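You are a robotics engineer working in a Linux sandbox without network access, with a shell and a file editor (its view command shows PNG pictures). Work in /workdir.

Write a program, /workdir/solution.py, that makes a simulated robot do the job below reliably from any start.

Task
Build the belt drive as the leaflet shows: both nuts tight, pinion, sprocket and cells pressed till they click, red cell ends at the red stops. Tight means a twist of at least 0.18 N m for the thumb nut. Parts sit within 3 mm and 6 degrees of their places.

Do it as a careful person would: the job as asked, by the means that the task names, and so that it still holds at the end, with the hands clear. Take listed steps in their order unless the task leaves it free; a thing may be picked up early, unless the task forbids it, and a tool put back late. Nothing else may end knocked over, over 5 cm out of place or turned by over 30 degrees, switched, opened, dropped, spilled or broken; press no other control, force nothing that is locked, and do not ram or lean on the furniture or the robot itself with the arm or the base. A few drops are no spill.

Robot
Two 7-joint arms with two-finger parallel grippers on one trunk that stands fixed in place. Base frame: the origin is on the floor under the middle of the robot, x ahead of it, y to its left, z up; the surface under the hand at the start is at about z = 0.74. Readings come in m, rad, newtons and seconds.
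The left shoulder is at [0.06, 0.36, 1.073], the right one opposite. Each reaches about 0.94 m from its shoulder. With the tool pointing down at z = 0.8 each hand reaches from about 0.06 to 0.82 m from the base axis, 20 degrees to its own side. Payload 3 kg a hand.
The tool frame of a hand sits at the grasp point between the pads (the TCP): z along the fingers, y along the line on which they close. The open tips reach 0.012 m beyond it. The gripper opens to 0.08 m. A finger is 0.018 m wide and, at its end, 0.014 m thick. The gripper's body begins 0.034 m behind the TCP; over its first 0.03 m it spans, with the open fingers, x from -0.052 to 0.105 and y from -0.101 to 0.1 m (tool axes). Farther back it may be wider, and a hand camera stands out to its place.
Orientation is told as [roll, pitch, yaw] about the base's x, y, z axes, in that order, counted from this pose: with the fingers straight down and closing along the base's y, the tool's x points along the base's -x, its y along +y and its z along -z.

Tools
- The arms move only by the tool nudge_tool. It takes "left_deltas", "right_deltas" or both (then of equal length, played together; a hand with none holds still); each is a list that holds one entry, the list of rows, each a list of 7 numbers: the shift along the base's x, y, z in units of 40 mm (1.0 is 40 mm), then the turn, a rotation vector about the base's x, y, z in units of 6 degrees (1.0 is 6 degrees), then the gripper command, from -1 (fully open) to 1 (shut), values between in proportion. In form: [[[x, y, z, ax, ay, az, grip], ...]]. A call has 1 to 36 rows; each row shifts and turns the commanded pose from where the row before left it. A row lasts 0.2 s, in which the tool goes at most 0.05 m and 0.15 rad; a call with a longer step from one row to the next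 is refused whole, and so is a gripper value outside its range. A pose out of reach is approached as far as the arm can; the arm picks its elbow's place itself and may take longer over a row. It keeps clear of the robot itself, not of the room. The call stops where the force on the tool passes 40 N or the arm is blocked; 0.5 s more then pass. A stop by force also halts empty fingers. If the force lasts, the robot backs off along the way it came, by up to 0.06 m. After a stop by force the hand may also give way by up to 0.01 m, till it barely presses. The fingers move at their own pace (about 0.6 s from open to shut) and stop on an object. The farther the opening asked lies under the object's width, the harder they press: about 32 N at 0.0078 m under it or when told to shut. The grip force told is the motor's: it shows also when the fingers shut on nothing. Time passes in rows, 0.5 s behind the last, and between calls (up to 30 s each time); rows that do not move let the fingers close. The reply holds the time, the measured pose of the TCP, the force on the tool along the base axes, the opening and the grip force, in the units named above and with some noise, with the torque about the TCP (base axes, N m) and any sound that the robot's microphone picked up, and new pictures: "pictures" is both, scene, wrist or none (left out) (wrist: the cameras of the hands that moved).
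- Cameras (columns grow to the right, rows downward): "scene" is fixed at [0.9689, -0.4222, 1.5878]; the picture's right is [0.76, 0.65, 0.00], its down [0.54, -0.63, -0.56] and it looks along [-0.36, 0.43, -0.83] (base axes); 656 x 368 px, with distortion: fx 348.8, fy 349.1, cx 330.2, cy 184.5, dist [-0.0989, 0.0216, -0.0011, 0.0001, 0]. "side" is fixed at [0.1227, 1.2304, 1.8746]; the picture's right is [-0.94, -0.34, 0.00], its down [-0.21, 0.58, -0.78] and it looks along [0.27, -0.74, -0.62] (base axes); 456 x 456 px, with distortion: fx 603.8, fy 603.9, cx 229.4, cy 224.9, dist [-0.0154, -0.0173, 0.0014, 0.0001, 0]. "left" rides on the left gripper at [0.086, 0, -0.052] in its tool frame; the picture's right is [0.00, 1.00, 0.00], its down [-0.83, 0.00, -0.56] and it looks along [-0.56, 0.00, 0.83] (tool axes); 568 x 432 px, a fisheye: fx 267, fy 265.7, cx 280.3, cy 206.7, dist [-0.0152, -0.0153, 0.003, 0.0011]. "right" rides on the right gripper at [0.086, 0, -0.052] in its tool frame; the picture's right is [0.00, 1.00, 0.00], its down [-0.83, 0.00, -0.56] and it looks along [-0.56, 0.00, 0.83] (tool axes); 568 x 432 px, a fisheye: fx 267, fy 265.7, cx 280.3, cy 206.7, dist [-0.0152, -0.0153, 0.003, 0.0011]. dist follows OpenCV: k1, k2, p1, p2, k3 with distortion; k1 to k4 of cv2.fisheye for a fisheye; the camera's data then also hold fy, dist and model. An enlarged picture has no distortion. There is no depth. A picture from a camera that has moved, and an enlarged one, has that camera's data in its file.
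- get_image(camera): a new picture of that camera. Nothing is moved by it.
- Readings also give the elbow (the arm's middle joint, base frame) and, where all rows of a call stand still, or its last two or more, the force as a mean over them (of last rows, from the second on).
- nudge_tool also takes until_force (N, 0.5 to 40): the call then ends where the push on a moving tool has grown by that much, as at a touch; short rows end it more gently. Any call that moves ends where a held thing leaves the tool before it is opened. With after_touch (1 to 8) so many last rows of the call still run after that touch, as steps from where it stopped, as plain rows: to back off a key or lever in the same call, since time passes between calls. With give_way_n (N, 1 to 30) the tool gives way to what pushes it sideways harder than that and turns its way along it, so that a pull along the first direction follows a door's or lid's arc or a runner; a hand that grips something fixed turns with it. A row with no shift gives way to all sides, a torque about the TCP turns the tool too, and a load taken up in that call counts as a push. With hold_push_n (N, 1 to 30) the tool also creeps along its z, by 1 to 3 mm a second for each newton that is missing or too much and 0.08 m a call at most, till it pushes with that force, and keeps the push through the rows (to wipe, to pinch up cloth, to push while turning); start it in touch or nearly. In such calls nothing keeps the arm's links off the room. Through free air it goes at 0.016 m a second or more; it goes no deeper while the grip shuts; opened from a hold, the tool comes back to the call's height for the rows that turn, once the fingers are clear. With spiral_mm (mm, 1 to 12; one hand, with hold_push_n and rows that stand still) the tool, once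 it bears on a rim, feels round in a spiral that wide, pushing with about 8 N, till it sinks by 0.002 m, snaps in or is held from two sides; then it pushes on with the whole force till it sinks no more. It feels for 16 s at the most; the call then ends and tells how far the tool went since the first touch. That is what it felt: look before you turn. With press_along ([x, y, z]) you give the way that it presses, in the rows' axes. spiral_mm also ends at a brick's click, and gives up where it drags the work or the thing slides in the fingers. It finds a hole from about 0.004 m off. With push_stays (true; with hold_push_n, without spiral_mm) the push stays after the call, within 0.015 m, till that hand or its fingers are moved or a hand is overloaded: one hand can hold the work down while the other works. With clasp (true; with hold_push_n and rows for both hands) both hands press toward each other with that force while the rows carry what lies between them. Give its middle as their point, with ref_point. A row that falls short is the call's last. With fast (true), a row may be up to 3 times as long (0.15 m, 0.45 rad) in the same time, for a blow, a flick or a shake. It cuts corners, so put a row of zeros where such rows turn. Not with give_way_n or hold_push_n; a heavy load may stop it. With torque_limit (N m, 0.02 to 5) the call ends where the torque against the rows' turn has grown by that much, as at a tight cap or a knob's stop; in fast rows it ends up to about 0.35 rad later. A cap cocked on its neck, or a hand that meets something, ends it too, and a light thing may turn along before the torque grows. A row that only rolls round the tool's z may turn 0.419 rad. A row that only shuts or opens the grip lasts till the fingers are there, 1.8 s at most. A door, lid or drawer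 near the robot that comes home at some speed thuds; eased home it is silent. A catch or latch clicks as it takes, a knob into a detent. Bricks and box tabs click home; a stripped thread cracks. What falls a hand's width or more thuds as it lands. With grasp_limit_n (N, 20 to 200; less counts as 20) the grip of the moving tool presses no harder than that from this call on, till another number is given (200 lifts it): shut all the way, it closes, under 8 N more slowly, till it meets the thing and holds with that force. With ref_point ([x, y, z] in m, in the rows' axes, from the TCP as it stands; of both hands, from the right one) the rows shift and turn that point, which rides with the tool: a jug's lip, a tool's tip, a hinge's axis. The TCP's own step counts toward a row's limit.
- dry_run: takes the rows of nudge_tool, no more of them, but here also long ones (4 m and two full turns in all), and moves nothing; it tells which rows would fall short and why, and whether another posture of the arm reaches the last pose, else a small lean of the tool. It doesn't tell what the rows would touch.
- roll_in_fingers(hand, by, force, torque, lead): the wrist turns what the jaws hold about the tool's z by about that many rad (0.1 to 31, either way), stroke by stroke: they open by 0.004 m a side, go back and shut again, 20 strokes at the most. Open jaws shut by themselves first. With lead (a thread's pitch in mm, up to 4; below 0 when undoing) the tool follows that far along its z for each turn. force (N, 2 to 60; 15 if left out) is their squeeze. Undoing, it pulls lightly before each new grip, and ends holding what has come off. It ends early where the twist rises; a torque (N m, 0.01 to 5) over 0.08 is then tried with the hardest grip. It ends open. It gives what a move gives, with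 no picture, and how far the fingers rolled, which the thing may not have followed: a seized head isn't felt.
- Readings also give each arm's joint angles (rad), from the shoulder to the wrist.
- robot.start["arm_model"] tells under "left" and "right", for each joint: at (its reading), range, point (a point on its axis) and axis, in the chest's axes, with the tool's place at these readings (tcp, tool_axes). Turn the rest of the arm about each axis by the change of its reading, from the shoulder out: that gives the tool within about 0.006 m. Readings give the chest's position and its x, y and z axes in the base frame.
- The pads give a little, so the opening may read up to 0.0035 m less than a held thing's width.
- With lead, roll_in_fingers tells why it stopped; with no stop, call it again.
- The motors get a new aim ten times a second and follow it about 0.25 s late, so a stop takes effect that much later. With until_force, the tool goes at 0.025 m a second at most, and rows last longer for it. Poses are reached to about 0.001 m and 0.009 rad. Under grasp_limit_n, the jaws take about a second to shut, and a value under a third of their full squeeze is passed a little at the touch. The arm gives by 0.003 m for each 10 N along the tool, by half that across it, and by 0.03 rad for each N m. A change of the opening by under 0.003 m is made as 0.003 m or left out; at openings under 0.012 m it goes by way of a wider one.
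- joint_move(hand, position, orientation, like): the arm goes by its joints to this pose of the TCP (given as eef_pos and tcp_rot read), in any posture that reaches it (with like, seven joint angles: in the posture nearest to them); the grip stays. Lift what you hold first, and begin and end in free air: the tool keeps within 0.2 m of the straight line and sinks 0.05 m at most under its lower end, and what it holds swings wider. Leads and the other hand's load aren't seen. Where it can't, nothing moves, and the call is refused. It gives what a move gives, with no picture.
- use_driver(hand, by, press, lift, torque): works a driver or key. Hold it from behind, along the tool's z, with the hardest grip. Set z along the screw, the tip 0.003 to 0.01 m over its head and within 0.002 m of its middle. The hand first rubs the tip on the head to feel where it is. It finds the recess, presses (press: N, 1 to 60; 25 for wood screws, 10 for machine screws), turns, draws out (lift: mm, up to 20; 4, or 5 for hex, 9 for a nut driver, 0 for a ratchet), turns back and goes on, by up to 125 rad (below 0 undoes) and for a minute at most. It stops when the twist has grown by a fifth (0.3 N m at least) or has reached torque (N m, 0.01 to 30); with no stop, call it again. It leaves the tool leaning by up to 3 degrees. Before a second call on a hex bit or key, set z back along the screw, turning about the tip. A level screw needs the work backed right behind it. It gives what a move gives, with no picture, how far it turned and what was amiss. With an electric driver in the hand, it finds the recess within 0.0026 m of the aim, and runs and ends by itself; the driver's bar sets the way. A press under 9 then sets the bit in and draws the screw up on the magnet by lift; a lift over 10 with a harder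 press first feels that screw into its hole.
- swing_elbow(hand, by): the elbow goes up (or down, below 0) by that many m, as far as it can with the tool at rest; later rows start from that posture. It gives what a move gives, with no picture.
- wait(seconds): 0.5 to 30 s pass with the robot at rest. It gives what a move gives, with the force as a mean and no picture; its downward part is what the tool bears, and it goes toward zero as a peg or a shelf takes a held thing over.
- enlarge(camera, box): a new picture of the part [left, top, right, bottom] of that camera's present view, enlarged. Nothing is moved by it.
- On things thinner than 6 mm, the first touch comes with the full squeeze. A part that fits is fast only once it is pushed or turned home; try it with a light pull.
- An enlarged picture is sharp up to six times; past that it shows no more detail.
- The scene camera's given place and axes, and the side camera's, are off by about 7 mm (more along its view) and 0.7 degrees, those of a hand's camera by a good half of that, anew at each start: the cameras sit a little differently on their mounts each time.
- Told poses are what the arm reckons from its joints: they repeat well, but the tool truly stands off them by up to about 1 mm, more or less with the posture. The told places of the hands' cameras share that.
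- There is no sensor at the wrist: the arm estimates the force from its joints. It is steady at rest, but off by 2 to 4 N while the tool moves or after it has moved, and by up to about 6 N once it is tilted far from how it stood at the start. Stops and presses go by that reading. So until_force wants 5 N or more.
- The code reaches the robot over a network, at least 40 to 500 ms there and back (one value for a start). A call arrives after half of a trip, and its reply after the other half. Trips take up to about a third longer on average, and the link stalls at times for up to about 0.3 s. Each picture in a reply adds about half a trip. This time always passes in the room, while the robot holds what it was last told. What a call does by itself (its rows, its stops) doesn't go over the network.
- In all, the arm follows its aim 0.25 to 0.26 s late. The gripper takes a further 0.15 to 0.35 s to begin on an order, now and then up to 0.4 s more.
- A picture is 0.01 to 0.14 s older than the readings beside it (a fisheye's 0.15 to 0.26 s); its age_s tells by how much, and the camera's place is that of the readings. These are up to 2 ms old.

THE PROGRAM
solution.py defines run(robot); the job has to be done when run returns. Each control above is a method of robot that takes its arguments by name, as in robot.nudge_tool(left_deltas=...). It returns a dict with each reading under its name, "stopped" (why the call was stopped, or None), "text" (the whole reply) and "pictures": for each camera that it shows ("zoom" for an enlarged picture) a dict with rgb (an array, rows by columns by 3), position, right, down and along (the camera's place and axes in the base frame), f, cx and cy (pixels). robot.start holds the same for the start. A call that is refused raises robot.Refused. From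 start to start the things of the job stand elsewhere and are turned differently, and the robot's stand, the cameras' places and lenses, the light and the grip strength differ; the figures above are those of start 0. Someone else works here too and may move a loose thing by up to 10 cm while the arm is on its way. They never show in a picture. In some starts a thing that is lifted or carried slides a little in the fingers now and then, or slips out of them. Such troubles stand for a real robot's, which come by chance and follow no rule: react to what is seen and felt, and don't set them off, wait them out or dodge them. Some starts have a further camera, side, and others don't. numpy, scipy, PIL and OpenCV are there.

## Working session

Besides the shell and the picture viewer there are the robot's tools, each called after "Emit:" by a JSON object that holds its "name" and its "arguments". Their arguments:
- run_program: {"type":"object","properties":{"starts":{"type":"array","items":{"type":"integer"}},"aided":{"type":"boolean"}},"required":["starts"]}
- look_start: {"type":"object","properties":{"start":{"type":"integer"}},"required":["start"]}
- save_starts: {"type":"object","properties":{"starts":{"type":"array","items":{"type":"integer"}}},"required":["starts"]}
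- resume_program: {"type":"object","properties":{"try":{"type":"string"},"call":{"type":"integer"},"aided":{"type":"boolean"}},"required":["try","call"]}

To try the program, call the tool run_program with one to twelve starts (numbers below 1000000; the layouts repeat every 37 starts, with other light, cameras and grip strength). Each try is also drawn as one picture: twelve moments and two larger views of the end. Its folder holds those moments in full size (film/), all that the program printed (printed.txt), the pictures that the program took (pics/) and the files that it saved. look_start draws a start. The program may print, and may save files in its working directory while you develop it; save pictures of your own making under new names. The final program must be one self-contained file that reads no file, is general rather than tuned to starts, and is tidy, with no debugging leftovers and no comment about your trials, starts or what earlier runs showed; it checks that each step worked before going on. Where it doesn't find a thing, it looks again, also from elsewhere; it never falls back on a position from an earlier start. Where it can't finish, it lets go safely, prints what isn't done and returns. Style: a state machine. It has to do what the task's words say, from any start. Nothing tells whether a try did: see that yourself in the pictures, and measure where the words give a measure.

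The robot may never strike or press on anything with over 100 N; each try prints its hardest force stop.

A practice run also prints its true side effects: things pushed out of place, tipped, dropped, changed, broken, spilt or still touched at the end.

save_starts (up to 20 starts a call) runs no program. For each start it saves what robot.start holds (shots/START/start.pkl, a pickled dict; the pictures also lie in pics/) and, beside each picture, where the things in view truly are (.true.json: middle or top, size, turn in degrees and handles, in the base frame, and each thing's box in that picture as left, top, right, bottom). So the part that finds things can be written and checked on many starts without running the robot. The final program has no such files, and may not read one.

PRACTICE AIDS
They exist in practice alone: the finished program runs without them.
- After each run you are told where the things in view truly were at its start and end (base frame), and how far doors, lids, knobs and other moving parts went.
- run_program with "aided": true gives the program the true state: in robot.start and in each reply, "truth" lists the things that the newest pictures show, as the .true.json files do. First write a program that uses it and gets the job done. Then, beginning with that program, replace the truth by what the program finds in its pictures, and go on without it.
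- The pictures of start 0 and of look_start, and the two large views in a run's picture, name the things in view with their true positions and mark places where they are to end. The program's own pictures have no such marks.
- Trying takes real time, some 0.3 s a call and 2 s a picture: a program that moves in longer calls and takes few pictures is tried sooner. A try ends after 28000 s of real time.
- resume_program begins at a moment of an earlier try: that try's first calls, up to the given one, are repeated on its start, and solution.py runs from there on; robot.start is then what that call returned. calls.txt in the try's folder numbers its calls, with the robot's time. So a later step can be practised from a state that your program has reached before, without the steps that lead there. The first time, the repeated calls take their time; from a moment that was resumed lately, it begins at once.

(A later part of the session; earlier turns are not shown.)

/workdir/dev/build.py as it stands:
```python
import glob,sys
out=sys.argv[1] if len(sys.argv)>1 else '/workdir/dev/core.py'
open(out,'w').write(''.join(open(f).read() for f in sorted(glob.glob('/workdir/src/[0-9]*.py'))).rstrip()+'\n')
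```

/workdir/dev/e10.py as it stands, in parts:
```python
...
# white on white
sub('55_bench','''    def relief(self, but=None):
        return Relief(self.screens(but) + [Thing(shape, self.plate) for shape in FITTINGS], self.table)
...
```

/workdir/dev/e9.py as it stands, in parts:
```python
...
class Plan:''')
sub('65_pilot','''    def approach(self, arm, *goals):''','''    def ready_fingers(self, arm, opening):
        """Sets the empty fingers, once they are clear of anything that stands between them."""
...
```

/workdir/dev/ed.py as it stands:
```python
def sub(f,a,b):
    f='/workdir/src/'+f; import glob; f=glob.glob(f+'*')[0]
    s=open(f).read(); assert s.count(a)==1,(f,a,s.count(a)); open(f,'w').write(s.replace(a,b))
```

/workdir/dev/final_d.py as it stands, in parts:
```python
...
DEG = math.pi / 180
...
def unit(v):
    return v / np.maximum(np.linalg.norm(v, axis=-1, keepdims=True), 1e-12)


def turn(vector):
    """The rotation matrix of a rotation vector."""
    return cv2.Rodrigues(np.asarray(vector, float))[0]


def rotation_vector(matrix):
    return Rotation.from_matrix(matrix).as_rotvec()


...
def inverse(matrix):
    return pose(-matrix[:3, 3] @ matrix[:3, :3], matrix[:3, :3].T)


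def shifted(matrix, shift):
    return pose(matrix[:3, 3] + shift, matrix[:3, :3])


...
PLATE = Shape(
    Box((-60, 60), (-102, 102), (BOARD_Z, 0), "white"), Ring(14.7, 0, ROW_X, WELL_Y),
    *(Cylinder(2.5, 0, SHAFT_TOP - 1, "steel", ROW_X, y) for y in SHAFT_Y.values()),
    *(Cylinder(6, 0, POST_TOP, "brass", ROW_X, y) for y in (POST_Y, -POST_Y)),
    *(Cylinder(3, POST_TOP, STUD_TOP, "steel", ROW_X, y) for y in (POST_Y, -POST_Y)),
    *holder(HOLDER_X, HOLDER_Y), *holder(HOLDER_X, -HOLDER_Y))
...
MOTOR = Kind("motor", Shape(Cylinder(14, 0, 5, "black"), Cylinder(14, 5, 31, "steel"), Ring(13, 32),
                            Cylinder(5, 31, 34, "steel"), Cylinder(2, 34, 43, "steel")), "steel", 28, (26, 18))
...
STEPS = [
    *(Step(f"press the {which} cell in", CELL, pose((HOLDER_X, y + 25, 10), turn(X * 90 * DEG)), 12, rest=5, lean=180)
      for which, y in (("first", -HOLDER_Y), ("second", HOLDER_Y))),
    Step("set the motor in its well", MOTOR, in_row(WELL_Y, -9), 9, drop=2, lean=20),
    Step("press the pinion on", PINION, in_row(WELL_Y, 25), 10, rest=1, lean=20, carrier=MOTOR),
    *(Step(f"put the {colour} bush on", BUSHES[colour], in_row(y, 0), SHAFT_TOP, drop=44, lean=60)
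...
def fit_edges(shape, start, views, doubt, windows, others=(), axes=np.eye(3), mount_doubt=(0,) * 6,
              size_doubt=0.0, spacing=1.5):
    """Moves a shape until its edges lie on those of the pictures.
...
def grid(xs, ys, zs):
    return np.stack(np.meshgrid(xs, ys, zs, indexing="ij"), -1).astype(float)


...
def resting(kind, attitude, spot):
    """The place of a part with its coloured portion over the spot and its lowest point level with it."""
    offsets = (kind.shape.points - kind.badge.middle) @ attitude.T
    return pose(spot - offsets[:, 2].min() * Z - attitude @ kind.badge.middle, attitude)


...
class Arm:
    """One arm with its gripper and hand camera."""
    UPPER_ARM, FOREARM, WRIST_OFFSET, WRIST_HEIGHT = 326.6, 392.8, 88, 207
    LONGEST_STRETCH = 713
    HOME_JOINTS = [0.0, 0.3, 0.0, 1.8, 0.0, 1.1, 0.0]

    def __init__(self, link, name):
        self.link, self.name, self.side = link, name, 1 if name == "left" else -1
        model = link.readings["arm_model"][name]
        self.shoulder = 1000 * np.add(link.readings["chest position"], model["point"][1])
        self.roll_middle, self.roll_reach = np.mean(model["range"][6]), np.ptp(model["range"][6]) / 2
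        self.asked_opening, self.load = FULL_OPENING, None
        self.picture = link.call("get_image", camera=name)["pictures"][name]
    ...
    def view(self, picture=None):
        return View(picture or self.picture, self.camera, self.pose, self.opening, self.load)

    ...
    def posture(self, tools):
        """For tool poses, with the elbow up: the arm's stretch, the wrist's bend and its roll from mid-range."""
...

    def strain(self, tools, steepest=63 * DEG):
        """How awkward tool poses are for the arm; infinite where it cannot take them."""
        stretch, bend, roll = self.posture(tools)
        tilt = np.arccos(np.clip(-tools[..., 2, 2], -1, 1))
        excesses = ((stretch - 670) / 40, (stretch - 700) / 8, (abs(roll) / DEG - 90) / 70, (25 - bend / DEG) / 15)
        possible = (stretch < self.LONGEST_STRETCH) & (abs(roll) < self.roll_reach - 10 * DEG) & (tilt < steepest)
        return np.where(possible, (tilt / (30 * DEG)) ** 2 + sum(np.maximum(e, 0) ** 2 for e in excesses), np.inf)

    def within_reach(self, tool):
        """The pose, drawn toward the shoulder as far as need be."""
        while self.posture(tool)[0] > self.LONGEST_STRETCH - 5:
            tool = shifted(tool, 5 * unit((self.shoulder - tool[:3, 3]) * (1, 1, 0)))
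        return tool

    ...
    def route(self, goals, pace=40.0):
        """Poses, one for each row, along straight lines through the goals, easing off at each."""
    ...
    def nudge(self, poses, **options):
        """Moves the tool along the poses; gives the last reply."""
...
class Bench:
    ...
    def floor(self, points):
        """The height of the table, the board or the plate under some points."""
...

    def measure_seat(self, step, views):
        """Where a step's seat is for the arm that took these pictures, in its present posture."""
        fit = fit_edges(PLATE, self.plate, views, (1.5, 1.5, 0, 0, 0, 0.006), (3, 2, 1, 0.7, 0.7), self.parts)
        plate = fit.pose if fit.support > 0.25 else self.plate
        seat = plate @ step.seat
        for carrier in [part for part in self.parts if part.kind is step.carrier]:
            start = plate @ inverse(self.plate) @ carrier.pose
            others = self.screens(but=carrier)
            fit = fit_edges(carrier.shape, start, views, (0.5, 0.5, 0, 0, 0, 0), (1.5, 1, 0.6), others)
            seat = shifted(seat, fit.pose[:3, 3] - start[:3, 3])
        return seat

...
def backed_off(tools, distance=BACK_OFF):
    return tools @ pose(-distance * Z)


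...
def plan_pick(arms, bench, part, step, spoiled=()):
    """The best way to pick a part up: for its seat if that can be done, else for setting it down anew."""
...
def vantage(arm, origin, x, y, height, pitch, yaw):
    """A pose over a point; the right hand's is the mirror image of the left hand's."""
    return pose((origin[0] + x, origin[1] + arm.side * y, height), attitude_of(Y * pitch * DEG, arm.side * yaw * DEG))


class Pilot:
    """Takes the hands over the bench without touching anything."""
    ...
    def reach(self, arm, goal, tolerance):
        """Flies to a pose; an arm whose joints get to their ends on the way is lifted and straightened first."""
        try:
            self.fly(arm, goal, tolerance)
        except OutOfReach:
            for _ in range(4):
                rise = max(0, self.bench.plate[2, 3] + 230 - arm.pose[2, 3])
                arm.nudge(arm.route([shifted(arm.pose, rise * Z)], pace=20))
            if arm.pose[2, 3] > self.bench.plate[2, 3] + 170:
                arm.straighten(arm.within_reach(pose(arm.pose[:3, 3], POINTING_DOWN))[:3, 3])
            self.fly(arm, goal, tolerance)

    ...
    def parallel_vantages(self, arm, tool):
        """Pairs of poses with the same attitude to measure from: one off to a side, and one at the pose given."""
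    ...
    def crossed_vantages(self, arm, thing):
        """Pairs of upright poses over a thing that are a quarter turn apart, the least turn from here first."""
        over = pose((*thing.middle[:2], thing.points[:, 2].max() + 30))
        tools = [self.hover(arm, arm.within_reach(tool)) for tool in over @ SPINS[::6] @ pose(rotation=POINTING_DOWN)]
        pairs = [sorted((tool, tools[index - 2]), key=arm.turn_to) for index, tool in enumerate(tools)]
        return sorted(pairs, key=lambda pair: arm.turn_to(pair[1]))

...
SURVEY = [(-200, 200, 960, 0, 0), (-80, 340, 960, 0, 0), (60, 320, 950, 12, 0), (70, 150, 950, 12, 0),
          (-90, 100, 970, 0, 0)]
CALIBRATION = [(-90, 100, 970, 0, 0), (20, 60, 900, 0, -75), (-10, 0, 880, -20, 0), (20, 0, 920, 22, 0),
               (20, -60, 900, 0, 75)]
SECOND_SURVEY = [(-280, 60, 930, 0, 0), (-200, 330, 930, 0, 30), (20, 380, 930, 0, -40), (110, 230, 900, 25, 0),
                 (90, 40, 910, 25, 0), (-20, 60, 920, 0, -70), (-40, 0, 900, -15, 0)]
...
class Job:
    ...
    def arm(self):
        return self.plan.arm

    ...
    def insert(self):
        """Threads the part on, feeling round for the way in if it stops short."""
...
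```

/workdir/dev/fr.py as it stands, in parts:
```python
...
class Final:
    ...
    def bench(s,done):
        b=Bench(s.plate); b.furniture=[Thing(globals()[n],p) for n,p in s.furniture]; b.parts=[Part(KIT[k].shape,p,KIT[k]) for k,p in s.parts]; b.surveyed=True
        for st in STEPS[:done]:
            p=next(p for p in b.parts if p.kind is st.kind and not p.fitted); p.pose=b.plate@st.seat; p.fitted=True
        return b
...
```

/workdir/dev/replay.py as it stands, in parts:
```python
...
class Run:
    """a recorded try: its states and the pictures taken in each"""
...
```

View /workdir/pics/s289.png

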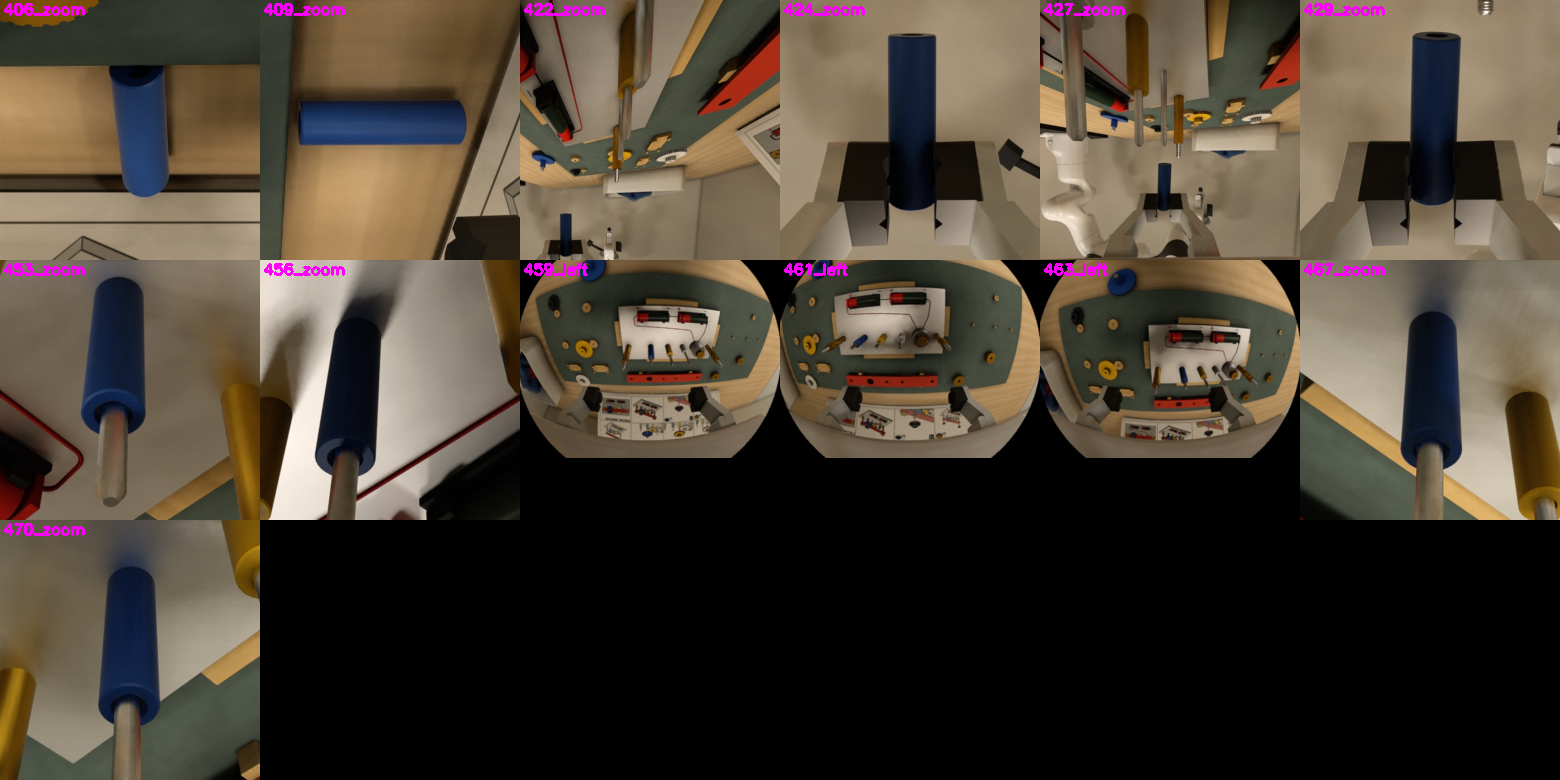

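```bash
cd /workdir/dev; python3 - <<'E'
from ed import sub
sub('50_arm','    LONGEST_STRETCH = 713\n','    SHORTEST_STRETCH, LONGEST_STRETCH = 255, 713\n')
sub('50_arm','''        excesses = ((stretch - 670) / 40, (stretch - 700) / 8, (abs(roll) / DEG - 90) / 70, (25 - bend / DEG) / 15)
        possible = (stretch < self.LONGEST_STRETCH) & (abs(roll) < self.roll_reach - 10 * DEG) & (tilt < steepest)
''','''        excesses = ((310 - stretch) / 20, (stretch - 670) / 40, (stretch - 700) / 8, (abs(roll) / DEG - 90) / 70,
                    (25 - bend / DEG) / 15)
        possible = ((self.SHORTEST_STRETCH < stretch) & (stretch < self.LONGEST_STRETCH)
                    & (abs(roll) < self.roll_reach - 10 * DEG) & (tilt < steepest))
''')
sub('50_arm','''        """The pose, drawn toward the shoulder as far as need be."""
        while self.posture(tool)[0] > self.LONGEST_STRETCH - 5:
            tool = shifted(tool, 5 * unit((self.shoulder - tool[:3, 3]) * (1, 1, 0)))
''','''        """The pose, drawn toward the shoulder or away from it as far as need be."""
        inward = 5 * unit((self.shoulder - tool[:3, 3]) * (1, 1, 0))
        while self.posture(tool)[0] > self.LONGEST_STRETCH - 5:
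            tool = shifted(tool, inward)
        while self.posture(tool)[0] < self.SHORTEST_STRETCH + 25:
            tool = shifted(tool, -inward)
''')
sub('65_pilot','arm.nudge(arm.route([shifted(arm.pose, rise * Z)], pace=20))','arm.nudge(arm.route([arm.within_reach(shifted(arm.pose, rise * Z))], pace=20))')
sub('55_bench','''    def measure_seat(self, step, views):
        """Where a step's seat is for the arm that took these pictures, in its present posture."""
        fit = fit_edges(PLATE, self.plate, views, (1.5, 1.5, 0, 0, 0, 0.006), (3, 2, 1, 0.7, 0.7), self.parts)
        plate = fit.pose if fit.support > 0.25 else self.plate
''','''    def measure_plate(self, views):
        """Where close pictures show the plate; if the board has been pushed, what lies on it is taken along."""
        fit = fit_edges(PLATE, self.plate, views, (1.5, 1.5, 0, 0, 0, 0.006), (3, 2, 1, 0.7, 0.7), self.parts)
        if fit.support < 0.4:
            starts = [shifted(self.plate, shift) for shift in grid((-9, 0, 9), (-9, 0, 9), [0]).reshape(-1, 3)]
            fits = [fit_edges(PLATE, start, views, (5, 5, 0, 0, 0, 0.015), (5, 4, 3, 2, 1, 0.7, 0.7), self.parts)
                    for start in starts]
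            moved = max(fits, key=lambda option: option.support)
            if moved.support > max(0.45, fit.support + 0.2):
                print("The work board has moved.")
                for part in self.parts:
                    if self.floor(part.middle) > self.table + 1:
                        part.pose = moved.pose @ inverse(self.plate) @ part.pose
                fit, self.plate = moved, moved.pose
        return fit.pose if fit.support > 0.25 else self.plate

    def measure_seat(self, step, views):
        """Where a step's seat is for the arm that took these pictures, in its present posture."""
        plate = self.measure_plate(views)
''')
E
cd /workdir; cat dev/mk.sh; bash dev/mk.sh; cp dev/final_d.py solution.py
for r in 034_start276 033_start276 032_start276 035_start284 035_start293 031_start271; do python3 - $r <<'E'
import sys,glob,os,time
r=sys.argv[1]; fs=sorted(glob.glob(f'/workdir/runs/{r}/pics/*.png'),key=os.path.getmtime)
print(r,len(fs),sum(1 for _ in open(f'/workdir/runs/{r}/calls.txt')),[time.strftime('%H:%M:%S',time.gmtime(os.path.getmtime(f))) for f in (fs[0],fs[-1],f'/workdir/runs/{r}/solution.py',f'/workdir/runs/{r}/film.png')])
E
done
ls -l --time-style=full-iso runs/*/film.png | awk '{print $7,$9}' | cut -c1-8,19-45 | tail -52 | tr '\n' ' '
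cat > dev/pl2.py <<'E'
import sys,time
from fr import *
from multiprocessing import Pool
def job(a):
    run,lo,hi,done0=a
    f=Final(run); out=[]; z=[n for n in f.nums if 'zoom' in f.files[n]]; k=0
    for i in range(len(z)-3):
        q=z[i:i+4]
        if not(lo<=q[0]<hi) or not(q[1]-q[0]==2 and q[3]-q[2]==2): continue
        done=done0 if done0 is not None else k; k+=1
        b=f.bench(min(done,13)); b.parts=[p for p in b.parts if p.fitted]
        s={h:fit_edges(PLATE,b.plate,[f.view(n,h,20) for n in(q[0],q[2])],(1.5,1.5,0,0,0,0.006),(3,2,1,0.7,0.7),b.parts).support for h in('left','right')}
        for h in ([max(s,key=s.get)] if done0 is None else s):
            b=f.bench(min(done,13)); b.parts=[p for p in b.parts if p.fitted]; p0=b.plate.copy(); t=time.time()
            p=b.measure_plate([f.view(n,h,20) for n in(q[0],q[2])])
            out.append('%s %d %s sup %.2f fit %s moved %s yaw %.2f %.1fs'%(run[-3:],q[0],h,s[h],(p-p0)[:2,3].round(1),(b.plate-p0)[:2,3].round(1),rotation_vector((p@inverse(p0))[:3,:3])[2]/DEG,time.time()-t))
    return out
if __name__=='__main__':
    with Pool(2) as p:
        for o in p.map(job,[('035_start289',415,640,6),('035_start284',0,9999,None)]): print('\n'.join(o))
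E
cd dev; time timeout 200 python3 pl2.py
```

```text
#!/bin/bash
# mk.sh [python line appended]
cd /workdir && python3 dev/build.py && cat dev/core.py dev/rec.py > solution.py && echo "$1" >> solution.py && cat dev/core.py dev/rec.py > dev/full.py && python3 -c "import solution" && echo built
built
034_start276 12 348 ['00:00:00', '00:00:00', '05:29:33', '00:00:00']
033_start276 1 282 ['00:00:00', '00:00:00', '05:28:21', '00:00:00']
032_start276 2 283 ['00:00:00', '00:00:00', '05:13:23', '00:00:00']
035_start284 140 706 ['00:00:00', '00:00:00', '05:35:09', '00:00:00']
035_start293 67 335 ['00:00:00', '00:00:00', '05:35:54', '00:00:00']
031_start271 151 754 ['00:00:00', '00:00:00', '04:14:46', '00:00:00']
00:00:00 runs/028_start223/film.png 00:00:00 runs/028_start227/film.png 00:00:00 runs/028_start234/film.png 00:00:00 runs/028_start249/film.png 00:00:00 runs/028_start250/film.png 00:00:00 runs/028_start251/film.png 00:00:00 runs/028_start252/film.png 00:00:00 runs/028_start253/film.png 00:00:00 runs/028_start254/film.png 00:00:00 runs/028_start255/film.png 00:00:00 runs/028_start256/film.png 00:00:00 runs/028_start257/film.png 00:00:00 runs/029_start259/film.png 00:00:00 runs/029_start260/film.png 00:00:00 runs/029_start261/film.png 00:00:00 runs/029_start262/film.png 00:00:00 runs/029_start263/film.png 00:00:00 runs/029_start264/film.png 00:00:00 runs/029_start265/film.png 00:00:00 runs/029_start266/film.png 00:00:00 runs/029_start267/film.png 00:00:00 runs/029_start268/film.png 00:00:00 runs/029_start269/film.png 00:00:00 runs/029_start270/film.png 00:00:00 runs/030_start264/film.png 00:00:00 runs/031_start271/film.png 00:00:00 runs/031_start272/film.png 00:00:00 runs/031_start273/film.png 00:00:00 runs/031_start274/film.png 00:00:00 runs/031_start275/film.png 00:00:00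 runs/031_start276/film.png 00:00:00 runs/031_start277/film.png 00:00:00 runs/031_start278/film.png 00:00:00 runs/031_start279/film.png 00:00:00 runs/031_start280/film.png 00:00:00 runs/031_start281/film.png 00:00:00 runs/031_start282/film.png 00:00:00 runs/032_start276/film.png 00:00:00 runs/033_start276/film.png 00:00:00 runs/034_start276/film.png 00:00:00 runs/035_start283/film.png 00:00:00 runs/035_start284/film.png 00:00:00 runs/035_start285/film.png 00:00:00 runs/035_start286/film.png 00:00:00 runs/035_start287/film.png 00:00:00 runs/035_start288/film.png 00:00:00 runs/035_start289/film.png 00:00:00 runs/035_start290/film.png 00:00:00 runs/035_start291/film.png 00:00:00 runs/035_start292/film.png 00:00:00 runs/035_start293/film.png 00:00:00 runs/035_start294/film.png The work board has moved.
The work board has moved.
The work board has moved.
The work board has moved.
The work board has moved.
The work board has moved.
The work board has moved.
The work board has moved.
The work board has moved.
The work board has moved.
The work board has moved.
The work board has moved.
The work board has moved.
289 422 left sup 0.68 fit [-0.2  1.2] moved [0. 0.] yaw -0.20 0.4s
289 422 right sup 0.31 fit [-0.9  0.2] moved [0. 0.] yaw -1.86 3.8s
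289 482 left sup 0.12 fit [ 2.6 10.8] moved [ 2.6 10.8] yaw 0.59 3.9s
289 482 right sup 0.16 fit [4.7 6.9] moved [4.7 6.9] yaw 0.49 4.1s
289 525 left sup 0.14 fit [ 4.  11.1] moved [ 4.  11.1] yaw 0.41 4.0s
289 525 right sup 0.19 fit [5.2 7.3] moved [5.2 7.3] yaw 0.48 4.5s
289 530 left sup 0.15 fit [ 4.  10.9] moved [ 4.  10.9] yaw 0.40 3.8s
289 530 right sup 0.19 fit [5.2 7.2] moved [5.2 7.2] yaw 0.51 3.8s
289 547 left sup 0.16 fit [ 4.  10.8] moved [ 4.  10.8] yaw 0.45 3.8s
289 547 right sup 0.19 fit [5.1 6.9] moved [5.1 6.9] yaw 0.43 4.8s
289 552 left sup 0.15 fit [ 4.  10.9] moved [ 4.  10.9] yaw 0.33 3.3s
289 552 right sup 0.19 fit [5.2 7. ] moved [5.2 7. ] yaw 0.44 3.5s
289 570 left sup 0.15 fit [ 4.3 11. ] moved [ 4.3 11. ] yaw 0.59 4.1s
289 570 right sup 0.19 fit [5.3 7.1] moved [5.3 7.1] yaw 0.44 3.6s
289 623 left sup 0.14 fit [3.4 7. ] moved [3.4 7. ] yaw 0.21 3.7s
289 623 right sup 0.23 fit [0. 0.] moved [0. 0.] yaw 0.00 3.8s
284 88 right sup 0.76 fit [ 0.2 -0.6] moved [0. 0.] yaw -0.13 0.3s
284 150 right sup 0.77 fit [ 0.3 -0.5] moved [0. 0.] yaw -0.11 0.3s
284 254 left sup 0.61 fit [ 0.7 -0.3] moved [0. 0.] yaw 0.01 0.2s
284 301 left sup 0.80 fit [0.4 0.3] moved [0. 0.] yaw 0.12 0.3s
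284 393 left sup 0.74 fit [0.3 0.5] moved [0. 0.] yaw -0.03 0.3s
284 435 right sup 0.63 fit [-0.4 -0.4] moved [0. 0.] yaw -0.25 0.4s
284 480 right sup 0.60 fit [ 0. -0.] moved [0. 0.] yaw -0.13 0.3s
284 525 right sup 0.53 fit [ 0.2 -0.2] moved [0. 0.] yaw -0.11 0.3s
284 568 left sup 0.56 fit [0.6 0.6] moved [0. 0.] yaw -0.08 0.2s
284 614 left sup 0.54 fit [0.4 0. ] moved [0. 0.] yaw 0.06 0.3s
284 672 left sup 0.49 fit [-0.1  1.1] moved [0. 0.] yaw 0.50 0.3s
284 736 right sup 0.75 fit [-0.4 -0.2] moved [0. 0.] yaw -0.49 0.2s
real	1m9.082s
user	2m11.077s
sys	0m0.491s
```

```bash
cd /workdir/dev; (timeout 80 python3 smoke.py 3 2>&1 | grep -v '!!! reach' | grep -E 'Done|Trouble|Error|Traceback|Not done|moved' | cut -c1-100 > /tmp/smoke.txt &) 
cat > /tmp/t.py <<'E'
import sys; sys.path.insert(0,'/workdir/dev')
from fr import *
f=Final('035_start289'); b=f.bench(2); j=Run('027_start222').job(0); arms=j.arms
pl=Pilot(arms,b)
m=next(p for p in b.parts if p.kind is MOTOR)
for bearing in (0,45,90,135,180,270):
    m.pose=resting(MOTOR,turn(Z*bearing*DEG)@turn(Y*90*DEG),np.array([308,360,b.table]))
    p=plan_pick(arms,b,m,STEPS[2])
    a=p.arm
    print(bearing,a and a.name,round(p.cost,1),p.pick[:3,2],'stretch',[round(float(a.posture(shifted(p.pick,z*Z))[0])) for z in(0,50,100,150,230)],
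      [round(float(a.posture(t)[0])) for t in pl.parallel_vantages(a,backed_off(p.pick,30))[0]+pl.crossed_vantages(a,m)[0]])
for a in arms:
    for pls in(SURVEY,SECOND_SURVEY,CALIBRATION):
        print([round(float(a.posture(vantage(a,(640,0,0),*q))[0])) for q in pls])
E
timeout 80 python3 /tmp/t.py; sleep 8; cat /tmp/smoke.txt; cd /workdir; python3 dev/build.py solution.py; cp solution.py dev/final_e.py; python3 -c "import solution; print('ok')"; awk 'length>120' solution.py | wc -l; diff dev/final_d.py solution.py | grep -c '^[<>]'
```

```text
0 left 18.0 [-0.77 -0.   -0.64] stretch [375, 363, 358, 359, 376] [391, 392, 281, 281]
45 left 18.0 [-0.54 -0.54 -0.64] stretch [350, 335, 327, 326, 342] [383, 362, 282, 282]
90 left 19.1 [ 0.   -0.77 -0.64] stretch [289, 263, 245, 237, 248] [320, 288, 283, 283]
135 left 24.9 [ 0.33 -0.16 -0.93] stretch [266, 229, 239, 102, 131] [281, 240, 280, 280]
180 right 19.5 [ 0.77  0.   -0.64] stretch [670, 659, 652, 647, 647] [610, 663, 678, 678]
270 left 19.1 [-0.    0.77 -0.64] stretch [289, 263, 245, 238, 249] [320, 288, 283, 283]
[338, 423, 606, 645, 478]
[342, 300, 516, 710, 744, 550, 521]
[478, 584, 536, 688, 645]
[338, 423, 606, 645, 478]
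[342, 300, 516, 710, 744, 550, 521]
[478, 584, 536, 688, 645]
ok
0
36
```

```bash
cd /workdir/dev; cat /tmp/smoke.txt | wc -l; pkill -f smoke.py; python3 - <<'E'
from ed import sub
sub('50_arm','    SHORTEST_STRETCH, LONGEST_STRETCH = 255, 713\n','    SHORTEST_STRETCH, LONGEST_STRETCH = 225, 713\n')
sub('50_arm','''    def strain(self, tools''','''    def least_stretch(self, tools):
        """How near the wrist gets to the shoulder when the tool rises straight up from these poses."""
        top = tools[..., :3, 3] - self.WRIST_HEIGHT * tools[..., :3, 2] - self.shoulder
        return np.linalg.norm(top[..., :2], axis=-1) - self.WRIST_OFFSET

    def strain(self, tools''')
sub('50_arm','''        stretch, bend, roll = self.posture(tools)
        tilt''','''        stretch, bend, roll = self.posture(tools)
        least, tilt''')
sub('50_arm','least, tilt = np.arccos','least, tilt = self.least_stretch(tools), np.arccos')
sub('50_arm','(310 - stretch) / 20','(280 - least) / 20')
sub('50_arm','(self.SHORTEST_STRETCH < stretch)','(least > self.SHORTEST_STRETCH)')
sub('50_arm','while self.posture(tool)[0] < self.SHORTEST_STRETCH + 25:','while self.least_stretch(tool) < self.SHORTEST_STRETCH + 40:')
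E
cd /workdir; bash dev/mk.sh; python3 dev/build.py solution.py; cp solution.py dev/final_e.py; cd dev
(timeout 100 python3 smoke.py 3 > /tmp/smoke.txt 2>&1) & timeout 80 python3 /tmp/t.py | head -6; wait; grep -E 'Done|Trouble|Error|Traceback|Not done|moved' /tmp/smoke.txt | cut -c1-100; cd /workdir; python3 -c "import solution; print('ok')"; awk 'length>120' solution.py | wc -l; diff dev/final_d.py solution.py
```

```text
28
built
0 left 18.0 [-0.77 -0.   -0.64] stretch [375, 363, 358, 359, 376] [391, 392, 276, 276]
45 left 18.0 [-0.54 -0.54 -0.64] stretch [350, 335, 327, 326, 342] [383, 362, 277, 277]
90 right 24.4 [ 0.13 -0.17 -0.98] stretch [710, 705, 703, 705, 715] [696, 711, 675, 675]
135 right 29.7 [-0.12  0.12 -0.98] stretch [669, 663, 660, 660, 669] [611, 663, 676, 676]
180 right 19.5 [ 0.77  0.   -0.64] stretch [670, 659, 652, 647, 647] [610, 663, 678, 678]
270 right 19.8 [-0.    0.77 -0.64] stretch [619, 601, 584, 571, 560] [603, 599, 679, 679]
      seen cell 0.90 at (173.0,-210.4,-6.1) tilt 69.7 moved (0.0,0.0,0.0)
Done: press the first cell in.
      seen cell 0.90 at (56.2,-324.1,-5.2) tilt 90.7 moved (0.0,0.0,0.0)
Done: press the second cell in.
      seen motor 0.90 at (-176.9,-68.1,0.5) tilt 0.0 moved (0.0,0.0,0.0)
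Done: set the motor in its well.
      seen pinion 0.90 at (-63.2,223.9,1.0) tilt 0.0 moved (0.0,0.0,0.0)
Done: press the pinion on.
      seen white bush 0.90 at (111.8,283.1,1.0) tilt 0.0 moved (0.0,0.0,0.0)
Done: put the white bush on.
      seen yellow bush 0.90 at (155.4,32.7,5.0) tilt 0.0 moved (0.0,0.0,0.0)
Done: put the yellow bush on.
      seen blue bush 0.90 at (124.7,192.0,9.0) tilt 0.0 moved (0.0,0.0,0.0)
Done: put the blue bush on.
      seen white gear 0.90 at (170.9,-267.2,-5.2) tilt 19.4 moved (0.0,0.0,0.0)
Done: put the white gear on.
      seen yellow gear 0.90 at (37.1,-205.6,-4.0) tilt 0.0 moved (0.0,0.0,0.0)
Done: put the yellow gear on.
      seen blue gear 0.90 at (-103.6,-219.3,5.0) tilt 0.0 moved (0.0,0.0,0.0)
Done: put the blue gear on.
      seen bridge 0.90 at (120.4,-1.0,0.5) tilt 0.0 moved (0.0,0.0,0.0)
Done: put the bridge on.
      seen thumb nut 0.90 at (30.7,209.1,-4.5) tilt 0.0 moved (0.0,0.0,0.0)
Done: tighten the first nut.
      seen thumb nut 0.90 at (164.1,166.7,-4.5) tilt 0.0 moved (0.0,0.0,0.0)
Done: tighten the second nut.
      seen sprocket 0.90 at (-101.3,-312.6,-4.5) tilt 0.0 moved (0.0,0.0,0.0)
Done: press the sprocket on.
ok
0
901c901
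<     LONGEST_STRETCH = 713
---
>     SHORTEST_STRETCH, LONGEST_STRETCH = 225, 713
967a968,972
>     def least_stretch(self, tools):
>         """How near the wrist gets to the shoulder when the tool rises straight up from these poses."""
>         top = tools[..., :3, 3] - self.WRIST_HEIGHT * tools[..., :3, 2] - self.shoulder
>         return np.linalg.norm(top[..., :2], axis=-1) - self.WRIST_OFFSET
> 
971,973c976,980
<         tilt = np.arccos(np.clip(-tools[..., 2, 2], -1, 1))
<         excesses = ((stretch - 670) / 40, (stretch - 700) / 8, (abs(roll) / DEG - 90) / 70, (25 - bend / DEG) / 15)
<         possible = (stretch < self.LONGEST_STRETCH) & (abs(roll) < self.roll_reach - 10 * DEG) & (tilt < steepest)
---
>         least, tilt = self.least_stretch(tools), np.arccos(np.clip(-tools[..., 2, 2], -1, 1))
>         excesses = ((280 - least) / 20, (stretch - 670) / 40, (stretch - 700) / 8, (abs(roll) / DEG - 90) / 70,
>                     (25 - bend / DEG) / 15)
>         possible = ((least > self.SHORTEST_STRETCH) & (stretch < self.LONGEST_STRETCH)
>                     & (abs(roll) < self.roll_reach - 10 * DEG) & (tilt < steepest))
977c984,985
<         """The pose, drawn toward the shoulder as far as need be."""
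---
>         """The pose, drawn toward the shoulder or away from it as far as need be."""
>         inward = 5 * unit((self.shoulder - tool[:3, 3]) * (1, 1, 0))
979c987,989
<             tool = shifted(tool, 5 * unit((self.shoulder - tool[:3, 3]) * (1, 1, 0)))
---
>             tool = shifted(tool, inward)
>         while self.least_stretch(tool) < self.SHORTEST_STRETCH + 40:
>             tool = shifted(tool, -inward)
1312a1323,1338
>     def measure_plate(self, views):
>         """Where close pictures show the plate; if the board has been pushed, what lies on it is taken along."""
>         fit = fit_edges(PLATE, self.plate, views, (1.5, 1.5, 0, 0, 0, 0.006), (3, 2, 1, 0.7, 0.7), self.parts)
>         if fit.support < 0.4:
>             starts = [shifted(self.plate, shift) for shift in grid((-9, 0, 9), (-9, 0, 9), [0]).reshape(-1, 3)]
>             fits = [fit_edges(PLATE, start, views, (5, 5, 0, 0, 0, 0.015), (5, 4, 3, 2, 1, 0.7, 0.7), self.parts)
>                     for start in starts]
>             moved = max(fits, key=lambda option: option.support)
>             if moved.support > max(0.45, fit.support + 0.2):
>                 print("The work board has moved.")
>                 for part in self.parts:
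>                     if self.floor(part.middle) > self.table + 1:
>                         part.pose = moved.pose @ inverse(self.plate) @ part.pose
>                 fit, self.plate = moved, moved.pose
>         return fit.pose if fit.support > 0.25 else self.plate
> 
1315,1316c1341
<         fit = fit_edges(PLATE, self.plate, views, (1.5, 1.5, 0, 0, 0, 0.006), (3, 2, 1, 0.7, 0.7), self.parts)
<         plate = fit.pose if fit.support > 0.25 else self.plate
---
>         plate = self.measure_plate(views)
1783c1808
<                 arm.nudge(arm.route([shifted(arm.pose, rise * Z)], pace=20))
---
>                 arm.nudge(arm.route([arm.within_reach(shifted(arm.pose, rise * Z))], pace=20))
```

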